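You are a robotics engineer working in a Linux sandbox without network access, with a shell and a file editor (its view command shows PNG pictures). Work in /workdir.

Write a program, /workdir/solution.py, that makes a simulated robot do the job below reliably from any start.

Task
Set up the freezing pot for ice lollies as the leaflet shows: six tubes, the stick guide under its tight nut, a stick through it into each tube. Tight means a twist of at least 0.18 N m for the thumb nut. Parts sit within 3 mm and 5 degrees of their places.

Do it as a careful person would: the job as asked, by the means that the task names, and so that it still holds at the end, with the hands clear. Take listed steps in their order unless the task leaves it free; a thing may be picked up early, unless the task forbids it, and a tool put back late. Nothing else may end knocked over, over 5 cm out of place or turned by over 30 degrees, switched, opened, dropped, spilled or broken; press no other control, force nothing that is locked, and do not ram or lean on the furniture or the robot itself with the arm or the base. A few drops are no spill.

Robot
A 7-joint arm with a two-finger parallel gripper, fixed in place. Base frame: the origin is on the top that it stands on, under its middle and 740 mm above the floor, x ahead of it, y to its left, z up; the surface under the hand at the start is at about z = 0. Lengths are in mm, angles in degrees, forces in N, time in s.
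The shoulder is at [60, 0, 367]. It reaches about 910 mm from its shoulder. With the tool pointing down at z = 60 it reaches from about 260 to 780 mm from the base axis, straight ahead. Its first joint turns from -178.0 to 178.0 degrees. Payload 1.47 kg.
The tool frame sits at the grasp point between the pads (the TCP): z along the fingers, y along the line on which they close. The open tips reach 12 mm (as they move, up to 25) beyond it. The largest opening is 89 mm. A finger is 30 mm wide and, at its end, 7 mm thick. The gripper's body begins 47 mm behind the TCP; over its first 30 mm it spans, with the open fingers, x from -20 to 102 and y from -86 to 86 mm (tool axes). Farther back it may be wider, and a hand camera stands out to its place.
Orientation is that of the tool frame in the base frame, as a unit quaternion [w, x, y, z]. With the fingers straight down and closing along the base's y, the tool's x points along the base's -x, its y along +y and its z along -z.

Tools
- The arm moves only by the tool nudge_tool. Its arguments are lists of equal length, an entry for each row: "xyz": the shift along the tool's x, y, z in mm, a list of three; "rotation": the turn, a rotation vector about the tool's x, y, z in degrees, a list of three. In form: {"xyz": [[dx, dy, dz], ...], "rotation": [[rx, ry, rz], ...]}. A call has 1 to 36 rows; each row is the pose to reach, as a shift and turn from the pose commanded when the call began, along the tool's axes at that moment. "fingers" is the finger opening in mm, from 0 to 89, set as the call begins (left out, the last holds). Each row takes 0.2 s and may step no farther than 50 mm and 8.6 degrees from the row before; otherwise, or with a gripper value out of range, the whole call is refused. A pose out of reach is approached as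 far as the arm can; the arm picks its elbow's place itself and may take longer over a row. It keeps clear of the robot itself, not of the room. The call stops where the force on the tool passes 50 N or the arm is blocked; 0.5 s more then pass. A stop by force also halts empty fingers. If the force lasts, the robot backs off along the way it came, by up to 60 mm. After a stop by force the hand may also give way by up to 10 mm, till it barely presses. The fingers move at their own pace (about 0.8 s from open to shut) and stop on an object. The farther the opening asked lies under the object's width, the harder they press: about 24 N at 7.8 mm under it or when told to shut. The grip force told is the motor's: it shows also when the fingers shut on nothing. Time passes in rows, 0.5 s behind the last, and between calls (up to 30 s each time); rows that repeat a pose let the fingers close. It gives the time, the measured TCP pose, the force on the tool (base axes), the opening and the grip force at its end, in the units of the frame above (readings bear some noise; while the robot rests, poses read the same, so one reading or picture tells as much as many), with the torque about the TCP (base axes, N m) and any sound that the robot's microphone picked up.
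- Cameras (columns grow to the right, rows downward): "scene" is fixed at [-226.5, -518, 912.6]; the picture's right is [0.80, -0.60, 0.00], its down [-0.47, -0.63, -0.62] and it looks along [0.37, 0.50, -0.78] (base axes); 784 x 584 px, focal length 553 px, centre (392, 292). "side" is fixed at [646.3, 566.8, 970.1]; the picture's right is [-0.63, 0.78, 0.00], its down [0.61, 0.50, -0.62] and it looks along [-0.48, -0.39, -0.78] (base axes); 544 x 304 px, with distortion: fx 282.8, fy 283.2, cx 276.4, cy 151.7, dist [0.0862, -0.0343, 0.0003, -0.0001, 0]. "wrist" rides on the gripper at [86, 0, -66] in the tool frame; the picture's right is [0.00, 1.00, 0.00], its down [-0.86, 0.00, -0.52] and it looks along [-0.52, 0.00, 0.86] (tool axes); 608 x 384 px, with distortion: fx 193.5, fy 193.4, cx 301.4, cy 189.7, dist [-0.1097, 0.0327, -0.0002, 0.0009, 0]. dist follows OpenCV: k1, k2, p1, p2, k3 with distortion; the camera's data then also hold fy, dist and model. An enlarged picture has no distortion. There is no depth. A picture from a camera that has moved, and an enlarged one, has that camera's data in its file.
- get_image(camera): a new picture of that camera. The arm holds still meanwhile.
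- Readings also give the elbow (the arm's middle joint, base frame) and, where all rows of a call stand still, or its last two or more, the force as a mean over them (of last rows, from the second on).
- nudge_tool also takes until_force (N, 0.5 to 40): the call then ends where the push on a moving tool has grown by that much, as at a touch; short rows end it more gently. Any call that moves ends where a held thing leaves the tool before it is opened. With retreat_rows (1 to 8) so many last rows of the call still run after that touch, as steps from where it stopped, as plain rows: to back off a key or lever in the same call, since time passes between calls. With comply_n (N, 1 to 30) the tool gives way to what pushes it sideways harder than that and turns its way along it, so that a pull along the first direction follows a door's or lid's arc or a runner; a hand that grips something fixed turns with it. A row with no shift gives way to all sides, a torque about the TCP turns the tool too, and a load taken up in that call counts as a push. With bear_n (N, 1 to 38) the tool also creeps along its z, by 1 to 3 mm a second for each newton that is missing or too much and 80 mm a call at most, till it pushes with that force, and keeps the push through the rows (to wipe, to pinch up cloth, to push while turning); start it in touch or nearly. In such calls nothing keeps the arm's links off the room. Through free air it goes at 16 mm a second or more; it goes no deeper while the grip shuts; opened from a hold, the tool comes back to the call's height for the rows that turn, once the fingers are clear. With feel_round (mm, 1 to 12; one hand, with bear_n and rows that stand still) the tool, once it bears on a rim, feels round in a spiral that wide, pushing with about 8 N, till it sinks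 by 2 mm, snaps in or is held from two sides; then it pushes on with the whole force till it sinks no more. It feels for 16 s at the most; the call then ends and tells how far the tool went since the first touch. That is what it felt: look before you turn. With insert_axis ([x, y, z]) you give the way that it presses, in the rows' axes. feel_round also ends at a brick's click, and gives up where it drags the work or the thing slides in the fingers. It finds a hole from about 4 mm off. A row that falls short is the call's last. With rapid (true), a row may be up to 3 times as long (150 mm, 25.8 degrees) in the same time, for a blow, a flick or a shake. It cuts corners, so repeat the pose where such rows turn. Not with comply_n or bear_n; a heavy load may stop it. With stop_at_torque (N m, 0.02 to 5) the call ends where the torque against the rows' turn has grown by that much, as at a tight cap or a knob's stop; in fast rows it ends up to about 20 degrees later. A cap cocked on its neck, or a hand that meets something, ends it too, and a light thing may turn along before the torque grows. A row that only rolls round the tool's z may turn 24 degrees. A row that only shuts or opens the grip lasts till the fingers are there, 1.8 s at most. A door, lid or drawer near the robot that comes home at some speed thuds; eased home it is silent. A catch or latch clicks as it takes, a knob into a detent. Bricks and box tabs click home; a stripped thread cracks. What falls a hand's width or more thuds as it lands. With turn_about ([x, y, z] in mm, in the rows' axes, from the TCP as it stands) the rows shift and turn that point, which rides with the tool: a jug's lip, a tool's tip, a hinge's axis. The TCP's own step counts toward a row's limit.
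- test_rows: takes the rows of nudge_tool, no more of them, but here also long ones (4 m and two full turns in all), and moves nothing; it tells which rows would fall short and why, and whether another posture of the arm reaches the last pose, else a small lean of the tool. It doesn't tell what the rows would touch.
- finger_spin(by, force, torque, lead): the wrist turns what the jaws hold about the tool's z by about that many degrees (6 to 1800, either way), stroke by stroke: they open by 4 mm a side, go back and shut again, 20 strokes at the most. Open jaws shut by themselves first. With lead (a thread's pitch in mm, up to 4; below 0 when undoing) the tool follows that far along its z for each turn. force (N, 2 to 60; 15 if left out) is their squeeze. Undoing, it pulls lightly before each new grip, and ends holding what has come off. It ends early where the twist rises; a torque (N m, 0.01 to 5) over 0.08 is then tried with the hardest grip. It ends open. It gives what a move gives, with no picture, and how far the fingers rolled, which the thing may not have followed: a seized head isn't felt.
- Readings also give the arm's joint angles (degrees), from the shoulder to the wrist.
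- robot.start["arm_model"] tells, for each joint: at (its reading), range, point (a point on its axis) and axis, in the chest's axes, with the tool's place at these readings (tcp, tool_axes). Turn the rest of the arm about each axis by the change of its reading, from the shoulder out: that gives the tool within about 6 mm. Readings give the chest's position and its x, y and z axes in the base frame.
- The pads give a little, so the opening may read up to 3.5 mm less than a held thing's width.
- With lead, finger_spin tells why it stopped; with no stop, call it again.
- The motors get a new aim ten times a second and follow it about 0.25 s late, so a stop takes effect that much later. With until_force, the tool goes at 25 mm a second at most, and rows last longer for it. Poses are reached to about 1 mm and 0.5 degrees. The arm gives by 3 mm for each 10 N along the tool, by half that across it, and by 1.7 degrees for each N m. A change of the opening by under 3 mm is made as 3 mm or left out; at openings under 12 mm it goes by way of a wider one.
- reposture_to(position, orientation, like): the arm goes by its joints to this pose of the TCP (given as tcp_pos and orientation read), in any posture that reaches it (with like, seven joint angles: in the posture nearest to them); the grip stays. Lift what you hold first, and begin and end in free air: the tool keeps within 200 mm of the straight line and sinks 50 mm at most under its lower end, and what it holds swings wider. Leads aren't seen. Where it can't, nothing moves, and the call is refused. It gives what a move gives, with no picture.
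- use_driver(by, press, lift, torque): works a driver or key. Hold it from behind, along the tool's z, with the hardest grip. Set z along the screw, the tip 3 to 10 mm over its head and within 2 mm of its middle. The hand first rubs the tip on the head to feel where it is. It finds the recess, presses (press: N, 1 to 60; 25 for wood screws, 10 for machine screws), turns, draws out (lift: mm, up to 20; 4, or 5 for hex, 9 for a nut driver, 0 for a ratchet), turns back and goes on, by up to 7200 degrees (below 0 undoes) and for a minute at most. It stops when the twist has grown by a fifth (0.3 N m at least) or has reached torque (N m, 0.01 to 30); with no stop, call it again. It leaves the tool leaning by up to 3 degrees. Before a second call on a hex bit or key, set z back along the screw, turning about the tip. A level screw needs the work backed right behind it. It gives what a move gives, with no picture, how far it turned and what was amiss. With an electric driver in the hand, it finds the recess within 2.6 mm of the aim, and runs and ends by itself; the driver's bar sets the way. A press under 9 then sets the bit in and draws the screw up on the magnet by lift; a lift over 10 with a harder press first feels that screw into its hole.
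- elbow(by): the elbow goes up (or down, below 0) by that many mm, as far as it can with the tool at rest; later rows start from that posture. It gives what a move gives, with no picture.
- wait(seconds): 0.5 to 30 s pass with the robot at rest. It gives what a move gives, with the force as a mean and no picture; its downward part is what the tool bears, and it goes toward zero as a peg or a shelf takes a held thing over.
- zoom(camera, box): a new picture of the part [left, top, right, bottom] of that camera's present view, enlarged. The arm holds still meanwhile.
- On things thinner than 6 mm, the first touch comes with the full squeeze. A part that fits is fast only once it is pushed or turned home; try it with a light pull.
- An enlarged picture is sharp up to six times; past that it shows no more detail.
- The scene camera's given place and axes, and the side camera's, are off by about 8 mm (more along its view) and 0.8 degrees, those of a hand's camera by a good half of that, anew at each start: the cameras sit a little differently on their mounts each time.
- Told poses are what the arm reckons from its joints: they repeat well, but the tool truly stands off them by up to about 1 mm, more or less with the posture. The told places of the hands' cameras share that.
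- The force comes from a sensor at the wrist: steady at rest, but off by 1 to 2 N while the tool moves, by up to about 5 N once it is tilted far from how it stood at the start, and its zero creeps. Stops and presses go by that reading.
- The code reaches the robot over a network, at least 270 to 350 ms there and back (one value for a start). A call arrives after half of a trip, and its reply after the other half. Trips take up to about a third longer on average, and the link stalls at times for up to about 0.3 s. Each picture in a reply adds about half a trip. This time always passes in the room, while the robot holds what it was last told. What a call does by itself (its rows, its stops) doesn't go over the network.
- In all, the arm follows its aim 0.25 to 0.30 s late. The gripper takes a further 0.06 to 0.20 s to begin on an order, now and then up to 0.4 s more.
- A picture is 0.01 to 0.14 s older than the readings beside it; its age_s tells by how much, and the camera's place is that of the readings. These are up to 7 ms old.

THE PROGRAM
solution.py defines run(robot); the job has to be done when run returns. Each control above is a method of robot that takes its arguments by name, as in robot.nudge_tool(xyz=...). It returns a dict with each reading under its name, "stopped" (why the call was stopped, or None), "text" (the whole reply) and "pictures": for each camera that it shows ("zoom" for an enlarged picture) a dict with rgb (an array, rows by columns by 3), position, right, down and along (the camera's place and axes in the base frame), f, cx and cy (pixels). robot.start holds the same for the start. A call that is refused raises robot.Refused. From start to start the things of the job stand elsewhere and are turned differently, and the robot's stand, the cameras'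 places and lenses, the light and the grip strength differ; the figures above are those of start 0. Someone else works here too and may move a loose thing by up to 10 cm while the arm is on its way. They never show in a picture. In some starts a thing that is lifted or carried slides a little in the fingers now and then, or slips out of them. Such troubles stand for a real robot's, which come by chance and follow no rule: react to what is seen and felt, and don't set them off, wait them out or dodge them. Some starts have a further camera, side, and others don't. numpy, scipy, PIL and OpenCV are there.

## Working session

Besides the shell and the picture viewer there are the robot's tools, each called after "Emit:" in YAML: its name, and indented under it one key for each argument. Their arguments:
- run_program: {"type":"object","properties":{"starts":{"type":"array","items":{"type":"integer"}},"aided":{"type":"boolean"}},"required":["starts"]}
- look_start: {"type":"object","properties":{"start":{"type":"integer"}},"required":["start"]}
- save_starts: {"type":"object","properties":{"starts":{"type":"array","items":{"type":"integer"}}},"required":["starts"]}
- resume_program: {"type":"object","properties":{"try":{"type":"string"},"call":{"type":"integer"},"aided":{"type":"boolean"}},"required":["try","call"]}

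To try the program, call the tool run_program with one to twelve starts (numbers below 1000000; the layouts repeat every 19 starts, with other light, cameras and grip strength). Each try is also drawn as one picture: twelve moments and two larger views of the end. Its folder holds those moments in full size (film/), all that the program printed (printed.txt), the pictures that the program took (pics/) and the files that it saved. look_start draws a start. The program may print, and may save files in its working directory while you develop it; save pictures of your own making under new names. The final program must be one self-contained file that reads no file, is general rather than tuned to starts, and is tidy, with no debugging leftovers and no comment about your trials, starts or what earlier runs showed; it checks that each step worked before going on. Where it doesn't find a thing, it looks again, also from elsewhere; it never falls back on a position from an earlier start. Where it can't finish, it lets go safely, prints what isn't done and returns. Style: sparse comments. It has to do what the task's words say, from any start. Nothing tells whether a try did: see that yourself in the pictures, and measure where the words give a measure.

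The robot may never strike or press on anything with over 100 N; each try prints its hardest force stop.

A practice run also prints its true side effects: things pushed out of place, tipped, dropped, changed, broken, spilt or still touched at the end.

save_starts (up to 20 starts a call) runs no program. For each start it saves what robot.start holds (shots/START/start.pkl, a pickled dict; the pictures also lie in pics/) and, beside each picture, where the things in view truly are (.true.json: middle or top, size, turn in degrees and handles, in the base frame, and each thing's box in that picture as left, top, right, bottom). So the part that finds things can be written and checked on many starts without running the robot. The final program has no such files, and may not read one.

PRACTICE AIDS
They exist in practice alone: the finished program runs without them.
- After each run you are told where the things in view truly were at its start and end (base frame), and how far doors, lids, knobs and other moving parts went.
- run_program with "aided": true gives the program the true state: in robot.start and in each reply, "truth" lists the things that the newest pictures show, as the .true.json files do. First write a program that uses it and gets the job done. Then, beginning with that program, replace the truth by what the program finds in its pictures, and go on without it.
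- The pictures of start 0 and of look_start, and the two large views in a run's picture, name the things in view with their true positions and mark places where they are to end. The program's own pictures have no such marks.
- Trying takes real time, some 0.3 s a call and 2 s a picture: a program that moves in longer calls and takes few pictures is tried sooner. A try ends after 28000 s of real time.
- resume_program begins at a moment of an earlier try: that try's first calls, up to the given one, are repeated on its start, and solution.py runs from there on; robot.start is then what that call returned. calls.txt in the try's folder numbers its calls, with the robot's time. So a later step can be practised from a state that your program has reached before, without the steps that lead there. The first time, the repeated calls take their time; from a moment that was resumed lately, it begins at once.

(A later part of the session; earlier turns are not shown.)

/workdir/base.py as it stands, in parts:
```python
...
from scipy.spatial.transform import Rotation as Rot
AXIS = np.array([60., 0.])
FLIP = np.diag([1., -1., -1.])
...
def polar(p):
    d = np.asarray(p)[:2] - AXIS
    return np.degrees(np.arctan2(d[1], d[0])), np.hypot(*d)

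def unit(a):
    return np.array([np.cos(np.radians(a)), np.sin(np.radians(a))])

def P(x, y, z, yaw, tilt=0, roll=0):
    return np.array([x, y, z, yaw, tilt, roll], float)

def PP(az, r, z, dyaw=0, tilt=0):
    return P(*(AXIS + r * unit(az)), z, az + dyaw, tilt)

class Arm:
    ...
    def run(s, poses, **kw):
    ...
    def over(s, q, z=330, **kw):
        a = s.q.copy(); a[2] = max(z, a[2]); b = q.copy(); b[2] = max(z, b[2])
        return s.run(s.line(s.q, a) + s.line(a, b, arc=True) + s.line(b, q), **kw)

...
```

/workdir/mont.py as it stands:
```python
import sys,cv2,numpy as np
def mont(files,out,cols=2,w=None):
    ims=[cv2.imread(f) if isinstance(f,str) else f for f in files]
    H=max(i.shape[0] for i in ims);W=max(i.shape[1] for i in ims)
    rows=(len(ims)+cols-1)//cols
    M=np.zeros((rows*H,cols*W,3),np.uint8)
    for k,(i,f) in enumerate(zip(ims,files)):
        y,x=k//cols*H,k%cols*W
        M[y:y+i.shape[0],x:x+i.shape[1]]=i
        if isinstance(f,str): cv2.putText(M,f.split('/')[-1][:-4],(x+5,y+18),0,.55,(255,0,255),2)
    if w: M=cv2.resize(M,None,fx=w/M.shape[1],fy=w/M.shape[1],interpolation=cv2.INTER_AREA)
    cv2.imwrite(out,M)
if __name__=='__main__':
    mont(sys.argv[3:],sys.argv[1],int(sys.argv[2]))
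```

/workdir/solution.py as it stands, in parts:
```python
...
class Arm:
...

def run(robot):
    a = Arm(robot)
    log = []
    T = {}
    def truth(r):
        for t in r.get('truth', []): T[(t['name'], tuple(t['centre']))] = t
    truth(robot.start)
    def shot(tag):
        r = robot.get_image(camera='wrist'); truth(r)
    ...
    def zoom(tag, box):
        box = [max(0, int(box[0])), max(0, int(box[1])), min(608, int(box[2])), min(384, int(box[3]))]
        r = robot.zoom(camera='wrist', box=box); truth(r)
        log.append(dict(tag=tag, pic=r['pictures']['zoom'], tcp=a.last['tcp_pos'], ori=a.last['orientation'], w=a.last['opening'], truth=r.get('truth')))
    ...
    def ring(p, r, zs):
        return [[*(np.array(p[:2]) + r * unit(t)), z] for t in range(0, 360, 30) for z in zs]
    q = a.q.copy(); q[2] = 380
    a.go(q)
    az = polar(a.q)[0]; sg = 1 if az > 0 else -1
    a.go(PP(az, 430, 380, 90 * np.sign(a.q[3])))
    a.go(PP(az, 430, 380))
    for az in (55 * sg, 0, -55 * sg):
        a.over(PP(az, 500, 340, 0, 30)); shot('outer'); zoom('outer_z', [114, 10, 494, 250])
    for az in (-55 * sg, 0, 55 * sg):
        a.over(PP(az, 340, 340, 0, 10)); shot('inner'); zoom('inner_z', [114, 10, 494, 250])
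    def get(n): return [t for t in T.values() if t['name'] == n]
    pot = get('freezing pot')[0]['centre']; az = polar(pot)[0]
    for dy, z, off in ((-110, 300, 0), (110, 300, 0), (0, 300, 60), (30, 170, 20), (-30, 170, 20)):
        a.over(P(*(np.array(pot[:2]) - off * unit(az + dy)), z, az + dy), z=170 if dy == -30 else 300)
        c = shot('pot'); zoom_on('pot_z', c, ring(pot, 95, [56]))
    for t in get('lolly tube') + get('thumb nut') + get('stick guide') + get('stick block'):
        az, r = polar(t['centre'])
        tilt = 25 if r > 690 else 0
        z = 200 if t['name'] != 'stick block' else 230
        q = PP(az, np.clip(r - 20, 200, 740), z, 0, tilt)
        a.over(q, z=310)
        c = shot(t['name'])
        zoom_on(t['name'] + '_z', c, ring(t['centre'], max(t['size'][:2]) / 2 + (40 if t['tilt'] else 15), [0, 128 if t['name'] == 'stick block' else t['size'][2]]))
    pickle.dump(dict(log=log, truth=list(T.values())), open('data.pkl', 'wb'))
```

Emit:
run_program:
  starts: [0,2]
  aided: true

```text
start 0: the program ran to its end; ended at 96 s after 63 calls; force stops 0; side effects: none; picture: runs/008_start0/film.png
truly, at the start (base frame, mm): freezing pot middle [393.0, 31.0, 56.0], turned 169.0 degrees; lolly tube middle [499.0, 285.0, 38.0], turned -112.0 degrees; lolly tube middle [215.0, 125.0, 38.0], turned 127.0 degrees; lolly tube middle [168.0, 536.0, 38.0], turned 52.0 degrees; lolly tube middle [292.0, 226.0, 38.0], turned -58.0 degrees; lolly tube middle [104.0, 332.0, 13.0], turned 80.0 degrees; lolly tube middle [347.0, 198.0, 38.0], turned 94.0 degrees; stick guide middle [424.0, -226.0, 6.0], turned 90.0 degrees; bamboo stick middle [211.0, -402.0, 68.0], turned -96.0 degrees; bamboo stick middle [207.0, -446.0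, 68.0], turned -96.0 degrees; bamboo stick middle [256.0, -407.0, 68.0], turned -96.0 degrees; bamboo stick middle [252.0, -450.0, 68.0], turned -96.0 degrees; bamboo stick middle [301.0, -411.0, 68.0], turned -96.0 degrees; bamboo stick middle [297.0, -455.0, 68.0], turned -96.0 degrees; thumb nut middle [180.0, -27.0, 7.0], turned -96.0 degrees; stick block middle [254.0, -429.0, 19.0], turned -96.0 degrees
truly, at the end (base frame, mm): freezing pot middle [393.0, 31.0, 56.0], turned 169.0 degrees; lolly tube middle [499.0, 285.0, 38.0], turned -112.0 degrees; lolly tube middle [215.0, 125.0, 38.0], turned 127.0 degrees; lolly tube middle [168.0, 536.0, 38.0], turned 52.0 degrees; lolly tube middle [292.0, 226.0, 38.0], turned -58.0 degrees; lolly tube middle [104.0, 332.0, 13.0], turned 80.0 degrees; lolly tube middle [347.0, 198.0, 38.0], turned 94.0 degrees; stick guide middle [424.0, -226.0, 6.0], turned 90.0 degrees; bamboo stick middle [211.0, -402.0, 68.0], turned -96.0 degrees; bamboo stick middle [207.0, -446.0, 68.0], turned -96.0 degrees; bamboo stick middle [256.0, -407.0, 68.0], turned -96.0 degrees; bamboo stick middle [252.0, -450.0, 68.0], turned -96.0 degrees; bamboo stick middle [301.0, -411.0, 68.0], turned -96.0 degrees; bamboo stick middle [297.0, -455.0, 68.0], turned -96.0 degrees; thumb nut middle [180.0, -27.0, 7.0], turned -96.0 degrees; stick block middle [254.0, -429.0, 19.0], turned -96.0 degrees
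[-0.0, -0.2, 1.0, 0.1, 0.3, -0.1] F [-0.2, 0.1, 0.0] T [-0.01, -0.04, 0.0] w 88.8 0.1 None [-32, -37, -20, 148, -15, 58, 12] []
go [393.0, 31.0, 300.0, -104.7, 0.0, 0.0] err [0.5, 1.0, 0.1, -0.0, -0.1, -0.1] F [-0.4, -0.2, 0.3] T [0.03, -0.06, -0.01] w 88.8 0.0 None [-20, -27, 23, 145, 12, 60, 100] []
go [393.0, 31.0, 300.0, 115.3, 0.0, 0.0] err [0.0, -0.3, 0.3, -0.2, -0.1, -0.2] F [0.1, -0.1, 0.0] T [0.01, 0.01, 0.01] w 88.8 0.1 None [20, -26, -14, 146, -7, 60, -104] []
go [333.3, 25.4, 300.0, 5.3, 0.0, 0.0] err [-0.7, -0.4, 0.2, 0.4, 0.0, 0.0] F [-0.2, 0.0, 0.0] T [-0.02, -0.01, 0.01] w 88.8 0.1 None [-3, -39, 8, 155, 6, 64, -6] []
go [376.7, 19.4, 170.0, 35.3, 0.0, 0.0] err [0.4, -0.1, -0.5, -0.2, -0.4, 0.2] F [-0.6, 0.1, 0.3] T [-0.03, -0.08, -0.01] w 88.8 0.2 None [2, -11, 2, 159, 1, 33, -32] []
go [374.8, 39.4, 170.0, -24.7, 0.0, 0.0] err [-0.3, -0.4, 0.4, -0.1, 0.3, 0.2] F [0.3, -0.3, -0.2] T [0.06, 0.04, 0.0] w 88.8 0.0 None [-4, -12, 11, 160, 4, 32, 29] []
go [482.2, 274.1, 200.0, 33.0, 0.0, 0.0] err [0.2, 0.7, 0.2, -0.1, 0.1, 0.1] F [-0.3, 0.2, 0.2] T [-0.04, -0.04, 0.0] w 88.8 0.1 None [14, 17, 20, 119, -8, 45, 6] []
go [215.7, 125.6, 200.0, 38.9, 0.0, 0.0] err [0.2, -1.2, 0.4, 0.3, -0.1, 0.0] F [0.4, 0.3, 0.6] T [-0.02, 0.06, 0.0] w 88.8 0.1 None [25, -53, 19, 178, 18, 55, -13] []
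go [164.0, 516.4, 200.0, 78.6, 0.0, 0.0] err [0.4, 0.1, -1.0, -0.2, -0.4, 0.0] F [0.2, 0.4, -0.2] T [-0.07, 0.04, -0.01] w 88.8 0.0 None [41, 26, 41, 112, -22, 50, 15] []
go [277.7, 212.0, 200.0, 44.2, 0.0, 0.0] err [0.8, -0.0, -0.8, 0.1, 0.1, 0.1] F [-0.3, 0.4, 0.1] T [-0.06, -0.03, 0.0] w 88.8 0.0 None [18, -22, 29, 160, 16, 41, -12] []
go [101.4, 312.2, 200.0, 82.5, 0.0, 0.0] err [-0.2, 0.7, 0.4, 0.0, 0.2, -0.2] F [0.1, 0.2, 0.3] T [-0.02, 0.02, 0.0] w 88.8 0.1 None [39, -24, 47, 157, 26, 43, -19] []
go [330.5, 186.6, 200.0, 34.6, 0.0, 0.0] err [0.1, -0.6, -0.3, -0.1, -0.1, 0.1] F [-0.1, 0.2, 0.1] T [-0.02, -0.03, -0.02] w 88.8 0.1 None [11, -16, 25, 155, 11, 40, -8] []
go [255.1, -43.9, 200.0, -12.7, 0.0, 0.0] err [0.2, 0.4, 0.0, -0.1, 0.0, 0.0] F [0.3, 0.0, 0.4] T [0.01, 0.03, 0.0] w 88.8 0.2 None [-14, -51, 2, 178, 2, 53, -1] []
go [407.0, -215.5, 200.0, -31.8, 0.0, 0.0] err [0.5, 0.3, -0.5, 0.1, -0.4, 0.0] F [-0.1, 0.0, 0.0] T [0.0, -0.02, 0.0] w 88.8 0.0 None [-23, 0, -8, 140, 0, 40, 0] []
go [245.8, -410.8, 230.0, -65.7, 0.0, 0.0] err [-0.3, -0.8, 1.2, -0.1, 0.3, 0.2] F [-0.4, -0.5, 0.6] T [0.07, -0.04, -0.02] w 88.8 0.0 None [-40, 4, -27, 130, 3, 46, -2] []

start 2: the program ran to its end; ended at 96 s after 63 calls; force stops 0; side effects: none; picture: runs/008_start2/film.png
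truly, at the start (base frame, mm): freezing pot middle [536.0, -259.0, 56.0], turned -126.0 degrees; lolly tube middle [320.0, -58.0, 38.0], turned -120.0 degrees; lolly tube middle [174.0, 53.0, 13.0], turned 145.0 degrees; lolly tube middle [527.0, -48.0, 38.0], turned 96.0 degrees; lolly tube middle [545.0, 137.0, 38.0], turned -56.0 degrees; lolly tube middle [496.0, 116.0, 38.0], turned -121.0 degrees; lolly tube middle [346.0, 249.0, 38.0], turned -21.0 degrees; stick guide middle [735.0, -158.0, 6.0], turned -66.0 degrees; bamboo stick middle [647.0, -412.0, 68.0], turned -27.0 degrees; bamboo stick middle [686.0, -432.0, 68.0], turned -27.0 degrees; bamboo stick middle [667.0, -372.0, 68.0], turned -27.0 degrees; bamboo stick middle [706.0, -392.0, 68.0], turned -27.0 degrees; bamboo stick middle [687.0, -332.0, 68.0], turned -27.0 degrees; bamboo stick middle [727.0, -351.0, 68.0], turned -27.0 degrees; thumb nut middle [182.0, -49.0, 7.0], turned 174.0 degrees
truly, at the end (base frame, mm): freezing pot middle [536.0, -259.0, 56.0], turned -126.0 degrees; lolly tube middle [320.0, -58.0, 38.0], turned -120.0 degrees; lolly tube middle [174.0, 53.0, 13.0], turned 145.0 degrees; lolly tube middle [527.0, -48.0, 38.0], turned 96.0 degrees; lolly tube middle [545.0, 137.0, 38.0], turned -56.0 degrees; lolly tube middle [496.0, 116.0, 38.0], turned -121.0 degrees; lolly tube middle [346.0, 249.0, 38.0], turned -21.0 degrees; stick guide middle [735.0, -158.0, 6.0], turned -66.0 degrees; bamboo stick middle [647.0, -412.0, 68.0], turned -27.0 degrees; bamboo stick middle [686.0, -432.0, 68.0], turned -27.0 degrees; bamboo stick middle [667.0, -372.0, 68.0], turned -27.0 degrees; bamboo stick middle [706.0, -392.0, 68.0], turned -27.0 degrees; bamboo stick middle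 [687.0, -332.0, 68.0], turned -27.0 degrees; bamboo stick middle [727.0, -351.0, 68.0], turned -27.0 degrees; thumb nut middle [182.0, -49.0, 7.0], turned 174.0 degrees; stick block middle [687.0, -382.0, 19.0], turned -27.0 degrees
.5, -0.1, 0.4, 0.3, 0.0] F [0.1, 0.0, 0.2] T [-0.01, 0.01, 0.0] w 88.8 0.0 None [-44, -35, -10, 148, -7, 56, 6] []
go [536.0, -259.0, 300.0, -138.6, 0.0, 0.0] err [1.4, 0.6, 0.1, 0.0, 0.0, -0.3] F [-0.3, -0.5, -0.1] T [0.07, -0.04, -0.01] w 88.8 0.1 None [-36, 15, 8, 102, -2, 63, 112] []
go [536.0, -259.0, 300.0, 81.4, 0.0, 0.0] err [-0.4, -0.5, -0.1, -0.0, -0.1, -0.1] F [-0.1, 0.2, 0.3] T [-0.04, -0.02, 0.0] w 88.8 0.1 None [-60, 18, 36, 103, -12, 63, -102] []
go [483.3, -230.3, 300.0, -28.6, 0.0, 0.0] err [-0.6, -0.5, -0.3, -0.2, 0.1, -0.1] F [0.1, -0.3, 0.1] T [0.03, 0.02, 0.01] w 88.8 0.2 None [-52, 4, 24, 117, -2, 59, 2] []
go [516.0, -259.5, 170.0, 1.4, 0.0, 0.0] err [0.4, -0.2, 0.9, 0.2, -0.1, 0.2] F [-0.1, -0.1, 0.7] T [0.01, 0.0, 0.0] w 88.8 0.1 None [-54, 25, 25, 114, -15, 44, -21] []
go [525.6, -241.9, 170.0, -58.6, 0.0, 0.0] err [0.1, 0.8, -0.7, -0.0, 0.1, 0.1] F [-0.3, 0.1, 0.2] T [-0.01, -0.04, 0.01] w 88.8 0.0 None [-43, 23, 16, 115, -9, 42, 38] []
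go [300.5, -53.6, 200.0, -12.6, 0.0, 0.0] err [-0.9, 0.2, -0.3, 0.1, -0.1, 0.2] F [0.2, -0.5, 0.0] T [0.06, 0.03, 0.01] w 88.8 0.0 None [-20, -35, 8, 170, 7, 45, -5] []
go [241.4, 84.3, 200.0, 24.9, 0.0, 0.0] err [0.7, -0.0, -0.7, -0.1, -0.0, -0.2] F [-0.3, -0.3, 0.2] T [0.04, -0.03, 0.0] w 88.8 0.1 None [9, -53, 22, 178, 22, 55, -15] []
go [507.1, -46.0, 200.0, -5.9, 0.0, 0.0] err [0.6, -0.3, 0.0, 0.0, -0.1, 0.2] F [-0.2, 0.1, -0.1] T [-0.02, -0.01, 0.0] w 88.8 0.1 None [-18, 7, 13, 131, -2, 42, 1] []
go [525.8, 131.6, 200.0, 15.8, 0.0, 0.0] err [-0.5, -0.6, 0.0, -0.1, 0.1, -0.2] F [-0.1, 0.0, 0.2] T [-0.01, 0.0, 0.01] w 88.8 0.0 None [-9, 14, 25, 124, -9, 44, 6] []
go [476.7, 110.9, 200.0, 14.9, 0.0, 0.0] err [0.4, 0.5, 0.1, 0.3, -0.0, -0.2] F [0.1, 0.0, 0.3] T [-0.01, 0.02, 0.0] w 88.8 0.1 None [-10, 4, 25, 135, -3, 41, 2] []
go [330.9, 235.9, 200.0, 41.0, 0.0, 0.0] err [0.3, 0.6, 1.1, -0.1, 0.0, 0.1] F [0.1, -0.2, -0.1] T [0.02, 0.02, -0.01] w 88.8 0.1 None [3, -11, 39, 149, 11, 40, -8] []
go [245.6, -74.5, 200.0, -21.9, 0.0, 0.0] err [-0.7, 0.3, -0.8, -0.0, -0.1, 0.1] F [-0.1, 0.1, 0.3] T [-0.01, -0.01, 0.0] w 88.8 0.1 None [-19, -52, -4, 178, -3, 53, 2] []
go [715.5, -153.4, 200.0, -13.2, 25.0, 0.0] err [0.3, -0.4, 1.8, 0.0, 0.1, -0.1] F [-0.1, -0.5, 0.8] T [0.06, 0.05, 0.03] w 88.8 0.0 None [-12, 33, -1, 102, 1, 19, -1] []
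go [669.9, -371.6, 230.0, -31.4, 25.0, 0.0] err [0.2, -0.6, -1.3, 0.1, 0.1, 0.1] F [0.2, 0.0, 0.7] T [-0.01, 0.09, -0.01] w 88.8 0.0 None [-26, 38, -6, 89, 8, 28, -5] []
```

```bash
cd /workdir; ls runs; cat runs/*_start2/printed.txt | cut -c1-230
```

```text
002_start3
003_start3
004_start3
006_start3
007_start3
008_start0
008_start2
go [267.7, -277.5, 380.0, -179.9, 0.0, 0.0] err [0.0, -0.4, 0.4, 0.0, 0.0, 0.0] F [-0.2, -0.1, 0.1] T [0.0, -0.01, -0.01] w 88.8 0.1 None [-59, -26, 5, 133, 2, 73, 125] []
go [317.4, -344.4, 380.0, -143.2, 0.0, 0.0] err [0.2, 0.2, -0.9, 0.2, 0.3, -0.1] F [0.0, 0.0, 0.3] T [0.0, 0.01, -0.01] w 88.8 0.0 None [-54, -9, 1, 118, 0, 71, 90] []
go [317.4, -344.4, 380.0, -53.2, 0.0, 0.0] err [-0.7, -0.5, 1.1, -0.2, -0.0, 0.3] F [-0.4, 0.0, 0.2] T [0.0, -0.05, -0.02] w 88.8 0.1 None [-46, -9, -7, 118, -1, 71, 1] []
go [346.8, -409.6, 340.0, -55.0, 30.0, 0.0] err [0.3, 0.2, -0.7, -0.5, 0.1, 0.3] F [-0.2, -0.2, 0.3] T [0.02, 0.01, 0.03] w 88.8 0.0 None [-47, -12, -8, 140, -4, 22, 3] []
go [560.0, 0.0, 340.0, 0.0, 30.0, 0.0] err [-2.3, 1.3, -0.5, 0.3, -0.3, -0.3] F [0.0, -0.2, 0.2] T [0.01, 0.05, 0.01] w 88.8 0.0 None [-17, -12, 18, 140, 8, 23, -6] []
go [346.8, 409.6, 340.0, 55.0, 30.0, 0.0] err [-0.2, -0.4, 1.1, 0.2, 0.1, -0.2] F [-0.1, -0.4, 0.4] T [0.02, 0.01, -0.01] w 88.8 0.1 None [18, -14, 37, 139, 20, 24, -15] []
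go [255.0, 278.5, 340.0, 55.0, 10.0, 0.0] err [0.3, -0.4, -0.8, 0.0, 0.5, 0.3] F [-0.1, -0.2, 0.7] T [0.01, 0.0, 0.0] w 88.8 0.1 None [22, -40, 28, 148, 22, 59, -19] []
go [400.0, 0.0, 340.0, 0.0, 10.0, 0.0] err [-0.1, -0.2, 1.7, -0.3, -0.2, -0.3] F [-0.3, -0.2, 0.0] T [0.02, -0.03, 0.0] w 88.8 0.1 None [-12, -35, 11, 148, 7, 57, -6] []
go [255.0, -278.5, 340.0, -55.0, 10.0, 0.0] err [0.1, -0.5, -0.1, 0.4, 0.3, 0.0] F [0.1, 0.0, 0.2] T [-0.01, 0.01, 0.0] w 88.8 0.0 None [-44, -35, -10, 148, -7, 56, 6] []
go [536.0, -259.0, 300.0, -138.6, 0.0, 0.0] err [1.4, 0.6, 0.1, 0.0, 0.0, -0.3] F [-0.3, -0.5, -0.1] T [0.07, -0.04, -0.01] w 88.8 0.1 None [-36, 15, 8, 102, -2, 63, 112] []
go [536.0, -259.0, 300.0, 81.4, 0.0, 0.0] err [-0.4, -0.5, -0.1, -0.0, -0.1, -0.1] F [-0.1, 0.2, 0.3] T [-0.04, -0.02, 0.0] w 88.8 0.1 None [-60, 18, 36, 103, -12, 63, -102] []
go [483.3, -230.3, 300.0, -28.6, 0.0, 0.0] err [-0.6, -0.5, -0.3, -0.2, 0.1, -0.1] F [0.1, -0.3, 0.1] T [0.03, 0.02, 0.01] w 88.8 0.2 None [-52, 4, 24, 117, -2, 59, 2] []
go [516.0, -259.5, 170.0, 1.4, 0.0, 0.0] err [0.4, -0.2, 0.9, 0.2, -0.1, 0.2] F [-0.1, -0.1, 0.7] T [0.01, 0.0, 0.0] w 88.8 0.1 None [-54, 25, 25, 114, -15, 44, -21] []
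go [525.6, -241.9, 170.0, -58.6, 0.0, 0.0] err [0.1, 0.8, -0.7, -0.0, 0.1, 0.1] F [-0.3, 0.1, 0.2] T [-0.01, -0.04, 0.01] w 88.8 0.0 None [-43, 23, 16, 115, -9, 42, 38] []
go [300.5, -53.6, 200.0, -12.6, 0.0, 0.0] err [-0.9, 0.2, -0.3, 0.1, -0.1, 0.2] F [0.2, -0.5, 0.0] T [0.06, 0.03, 0.01] w 88.8 0.0 None [-20, -35, 8, 170, 7, 45, -5] []
go [241.4, 84.3, 200.0, 24.9, 0.0, 0.0] err [0.7, -0.0, -0.7, -0.1, -0.0, -0.2] F [-0.3, -0.3, 0.2] T [0.04, -0.03, 0.0] w 88.8 0.1 None [9, -53, 22, 178, 22, 55, -15] []
go [507.1, -46.0, 200.0, -5.9, 0.0, 0.0] err [0.6, -0.3, 0.0, 0.0, -0.1, 0.2] F [-0.2, 0.1, -0.1] T [-0.02, -0.01, 0.0] w 88.8 0.1 None [-18, 7, 13, 131, -2, 42, 1] []
go [525.8, 131.6, 200.0, 15.8, 0.0, 0.0] err [-0.5, -0.6, 0.0, -0.1, 0.1, -0.2] F [-0.1, 0.0, 0.2] T [-0.01, 0.0, 0.01] w 88.8 0.0 None [-9, 14, 25, 124, -9, 44, 6] []
go [476.7, 110.9, 200.0, 14.9, 0.0, 0.0] err [0.4, 0.5, 0.1, 0.3, -0.0, -0.2] F [0.1, 0.0, 0.3] T [-0.01, 0.02, 0.0] w 88.8 0.1 None [-10, 4, 25, 135, -3, 41, 2] []
go [330.9, 235.9, 200.0, 41.0, 0.0, 0.0] err [0.3, 0.6, 1.1, -0.1, 0.0, 0.1] F [0.1, -0.2, -0.1] T [0.02, 0.02, -0.01] w 88.8 0.1 None [3, -11, 39, 149, 11, 40, -8] []
go [245.6, -74.5, 200.0, -21.9, 0.0, 0.0] err [-0.7, 0.3, -0.8, -0.0, -0.1, 0.1] F [-0.1, 0.1, 0.3] T [-0.01, -0.01, 0.0] w 88.8 0.1 None [-19, -52, -4, 178, -3, 53, 2] []
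go [715.5, -153.4, 200.0, -13.2, 25.0, 0.0] err [0.3, -0.4, 1.8, 0.0, 0.1, -0.1] F [-0.1, -0.5, 0.8] T [0.06, 0.05, 0.03] w 88.8 0.0 None [-12, 33, -1, 102, 1, 19, -1] []
go [669.9, -371.6, 230.0, -31.4, 25.0, 0.0] err [0.2, -0.6, -1.3, 0.1, 0.1, 0.1] F [0.2, 0.0, 0.7] T [-0.01, 0.09, -0.01] w 88.8 0.0 None [-26, 38, -6, 89, 8, 28, -5] []
```

```bash
cd /workdir; cat > show.py <<'E'
import sys,pickle,cv2
from mont import mont
d=pickle.load(open(sys.argv[1]+'/data.pkl','rb'))['log']
idx=eval(sys.argv[2])
ims=[]
for i in idx:
    if i>=len(d): break
    im=d[i]['pic']['rgb'][...,::-1].copy(); cv2.putText(im,f"{i} {d[i]['tag']}",(5,18),0,.55,(255,0,255),2); ims.append(im)
mont(ims,sys.argv[3] if len(sys.argv)>3 else '/tmp/a.png',3)
E
python3 show.py runs/008_start2 'range(12)' /tmp/a.png;  python3 show.py runs/008_start2 '[13,15,17,19,21,22,23,24,25,35,37,39]' /tmp/b.png
```

```text
(no output)
```

View /tmp/a.png

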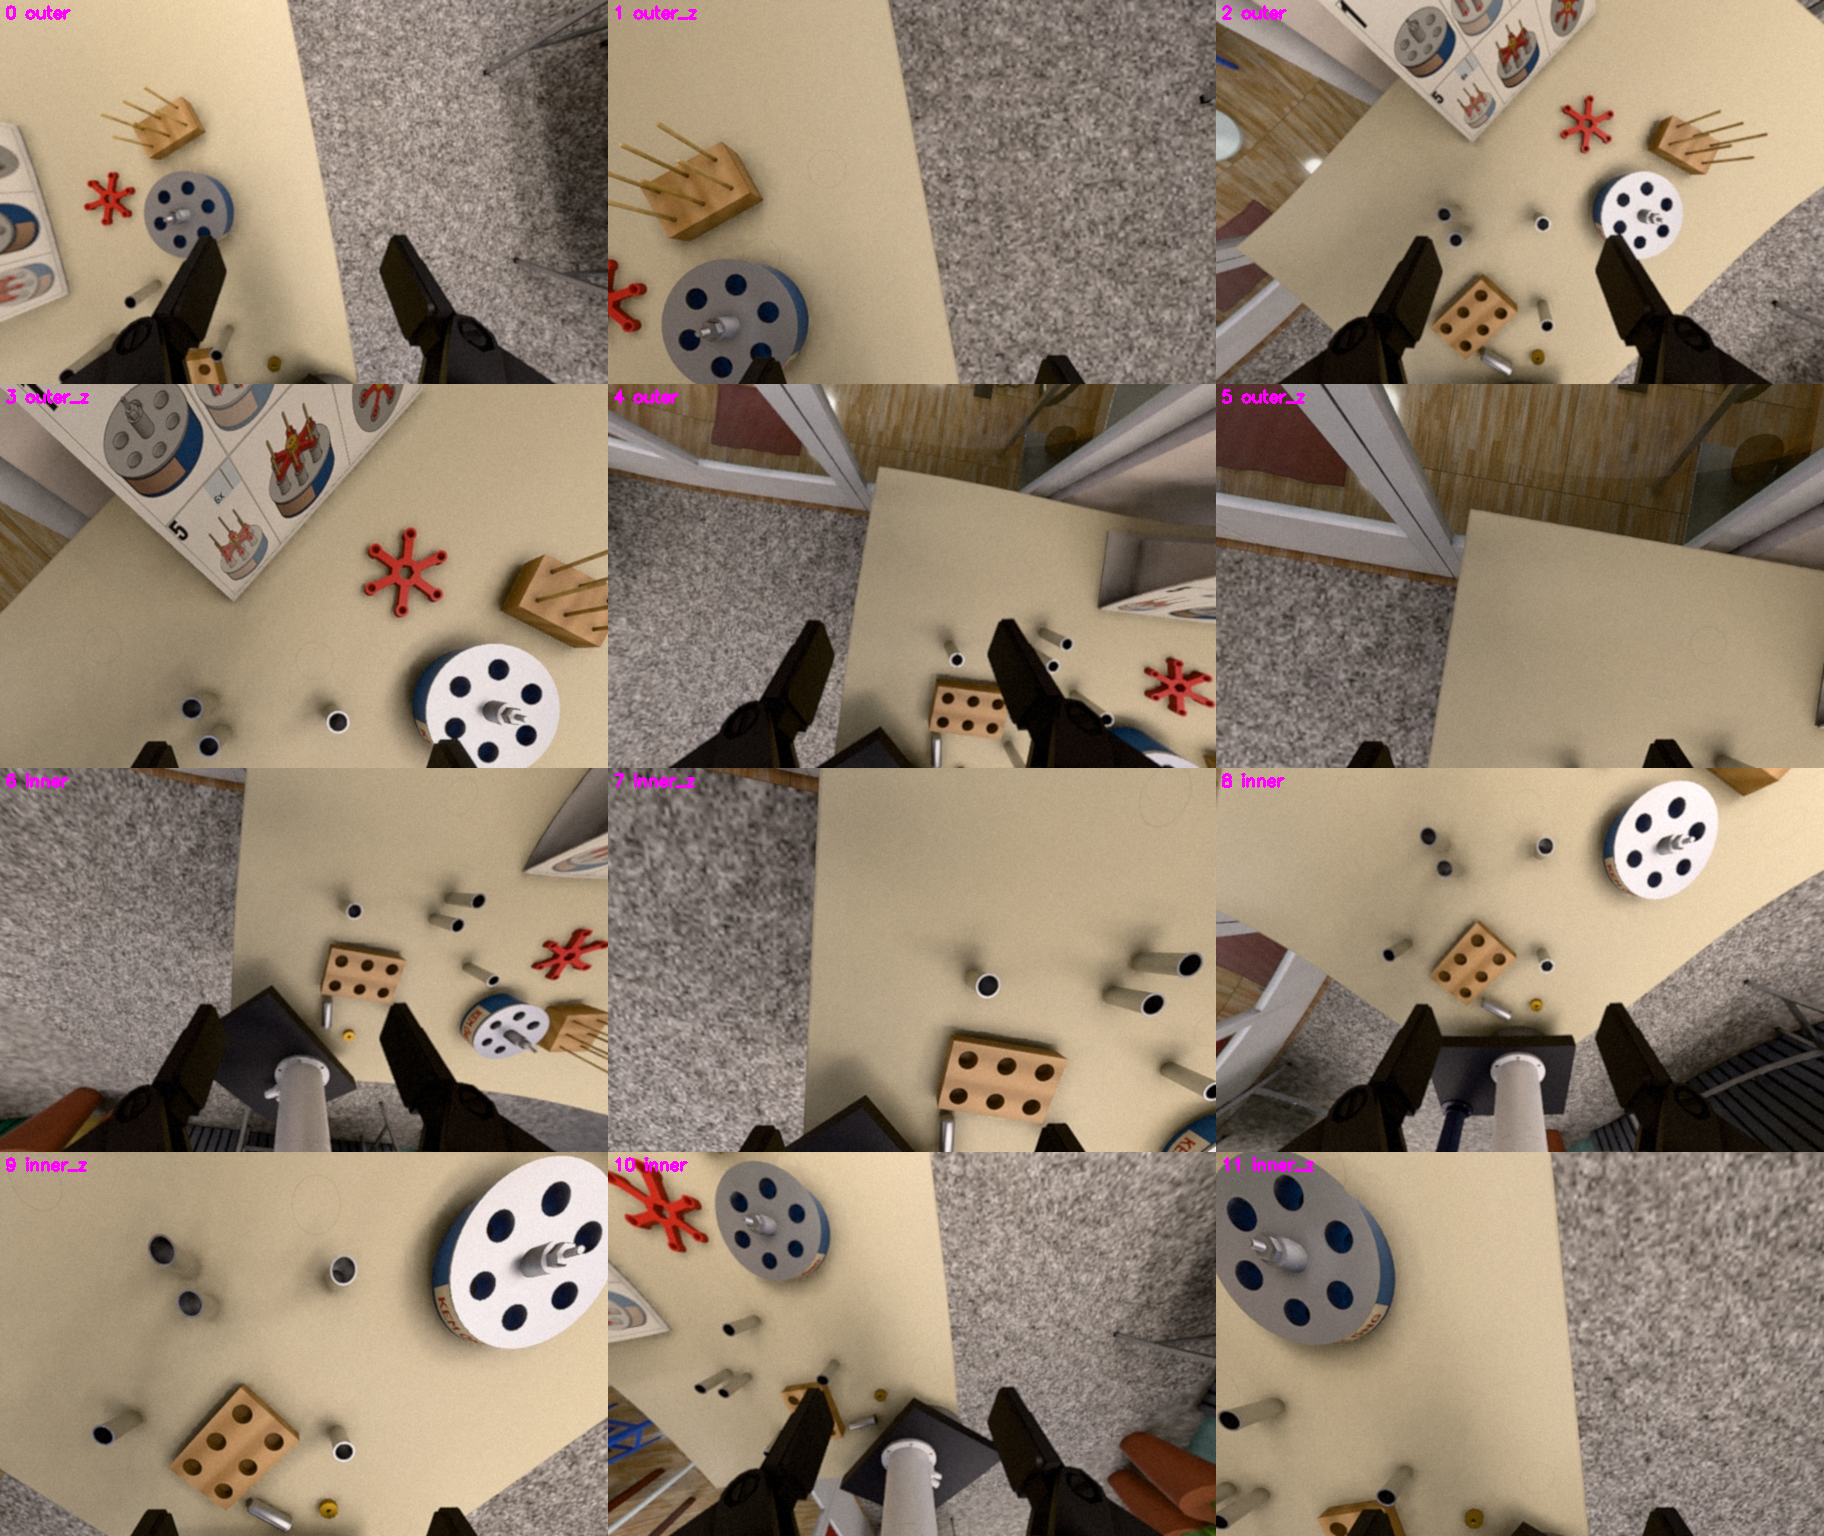

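View /tmp/b.png

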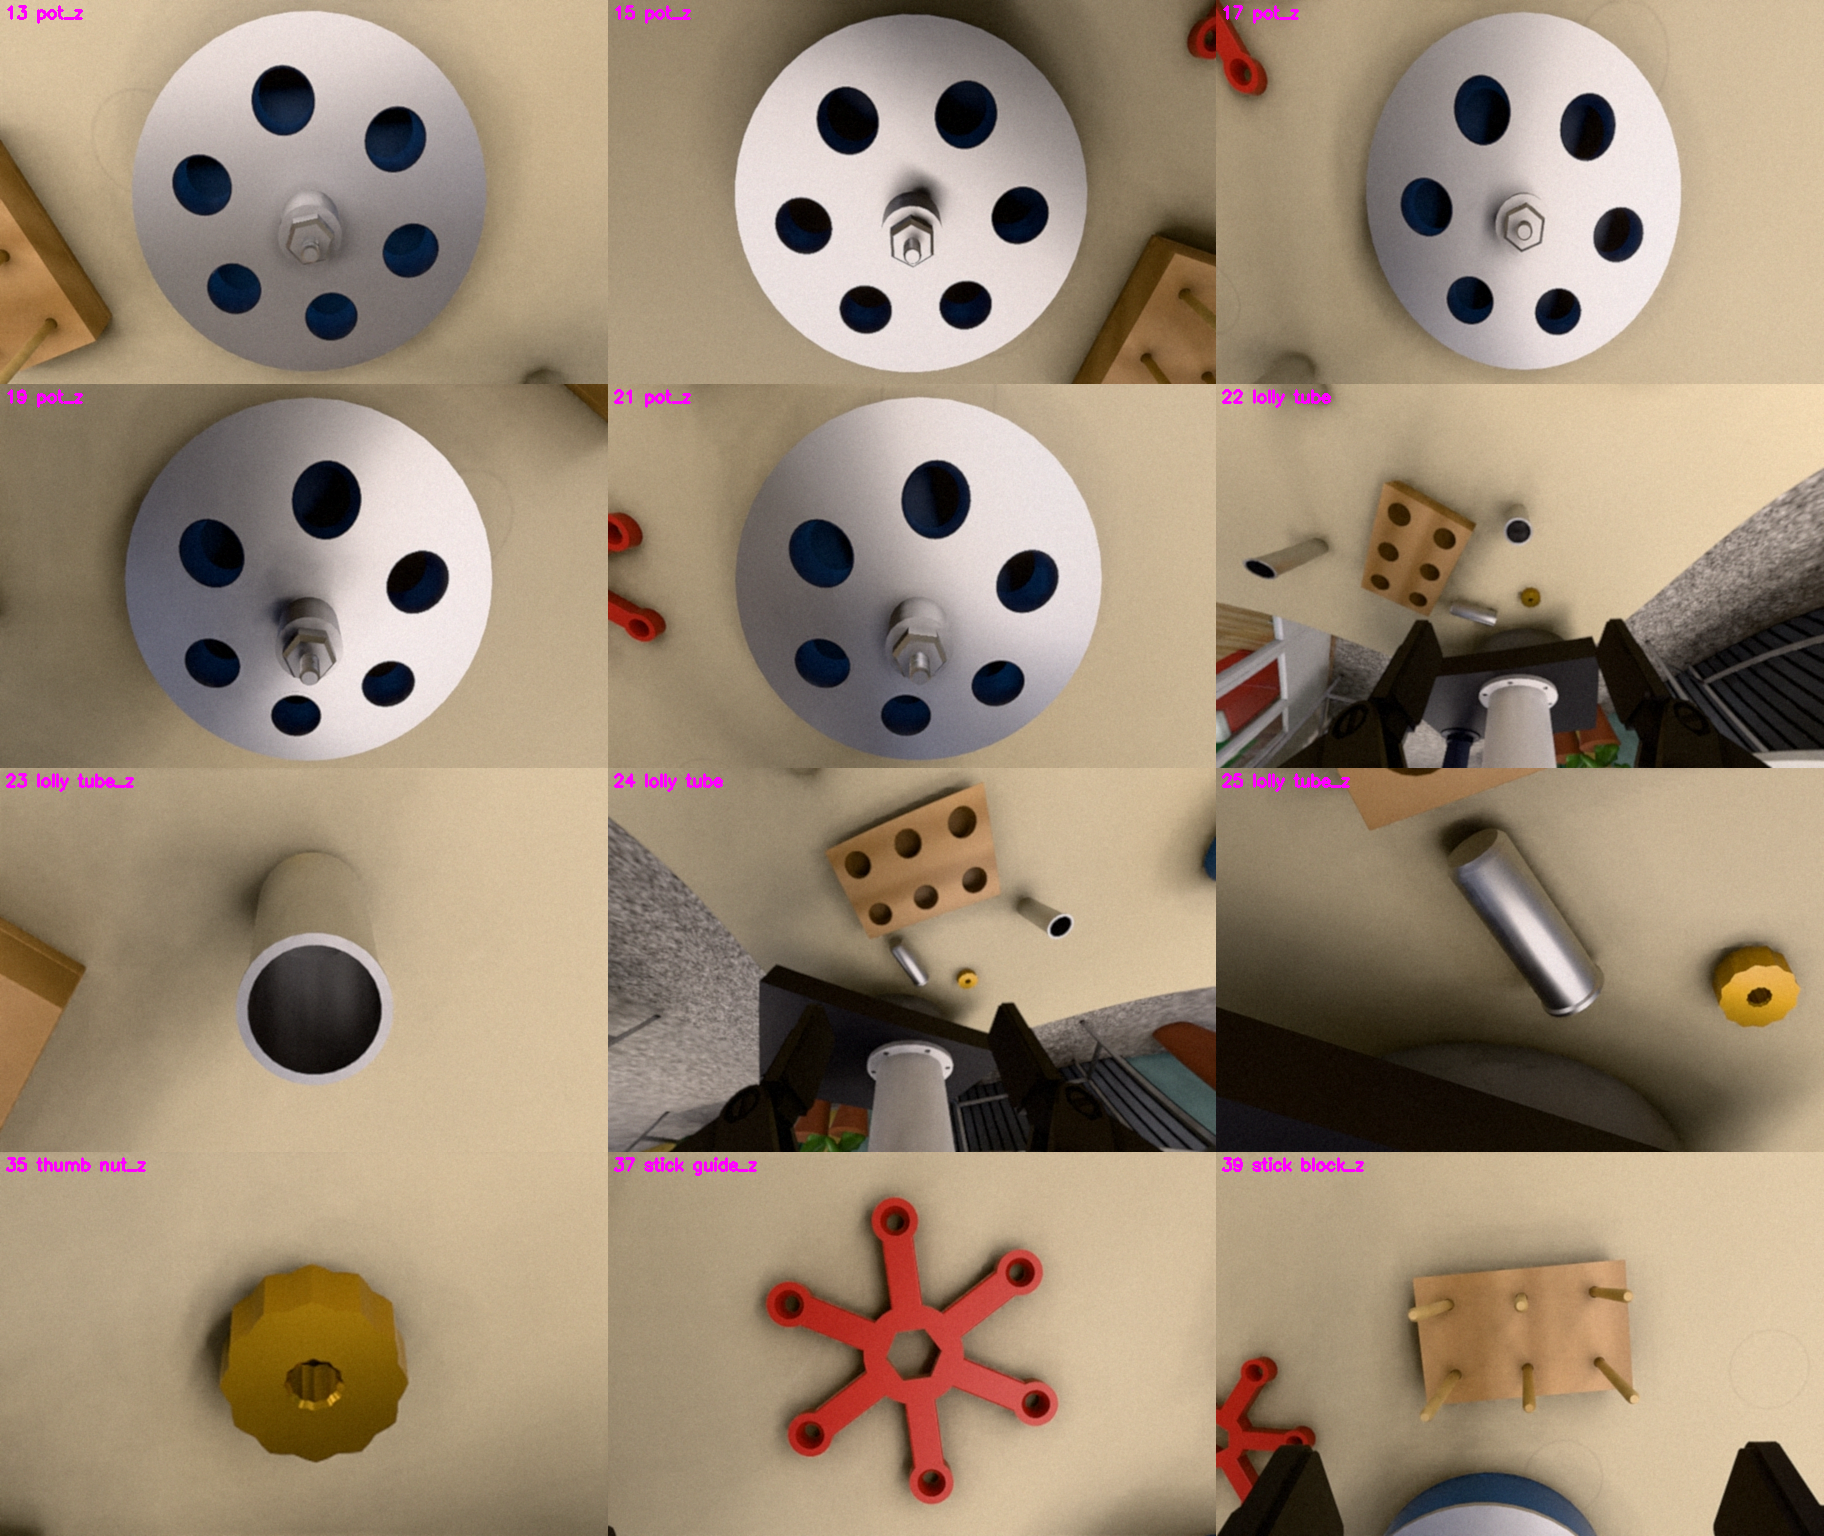

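```bash
cd /workdir; python3 - <<'E'
s=open('base.py').read()
s=s.replace("AXIS = np","import functools\nprint = functools.partial(print, file=open('log.txt', 'a'), flush=True)\nAXIS = np",1)
open('base.py','w').write(s)
t=open('solution.py').read(); t=t[t.index('def run(robot)'):]
t=t.replace("; zoom('outer_z', [114, 10, 494, 250])","").replace("; zoom('inner_z', [114, 10, 494, 250])","")
t=t.replace("PP(az, 500, 340, 0, 30)","PP(az, 450, 340, 0, 25)")
t=t.replace("((-110, 300, 0), (110, 300, 0), (0, 300, 60), (30, 170, 20), (-30, 170, 20))","((-110, 300, 0), (0, 300, 50), (110, 300, 0), (90, 170, 20))")
t=t.replace("a.over(P(*(np.array(pot[:2]) - off * unit(az + dy)), z, az + dy), z=170 if dy == -30 else 300)","a.over(P(*(np.array(pot[:2]) - off * unit(az + dy) * (polar(pot)[1] > 300)), z, az + dy), z=300)")
t=t.replace("z = 200 if t['name'] != 'stick block' else 230","z = 300 if r > 400 else 200")
t=t.replace("np.clip(r - 20, 200, 740)","np.clip(r - 20, 230, 720)")
t=t.replace("get('lolly tube') + get","sorted(get('lolly tube'), key=lambda t: -t['tilt'])[:3] + get")
t=t.replace("get('stick block'):","(get('stick block') or [dict(name='stick block', tilt=0, size=[80,130,38], centre=np.mean([k['centre'] for k in get('bamboo stick')], 0))]):")
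open('solution.py','w').write(s+'\n'+t)
E
```

```text
(no output)
```

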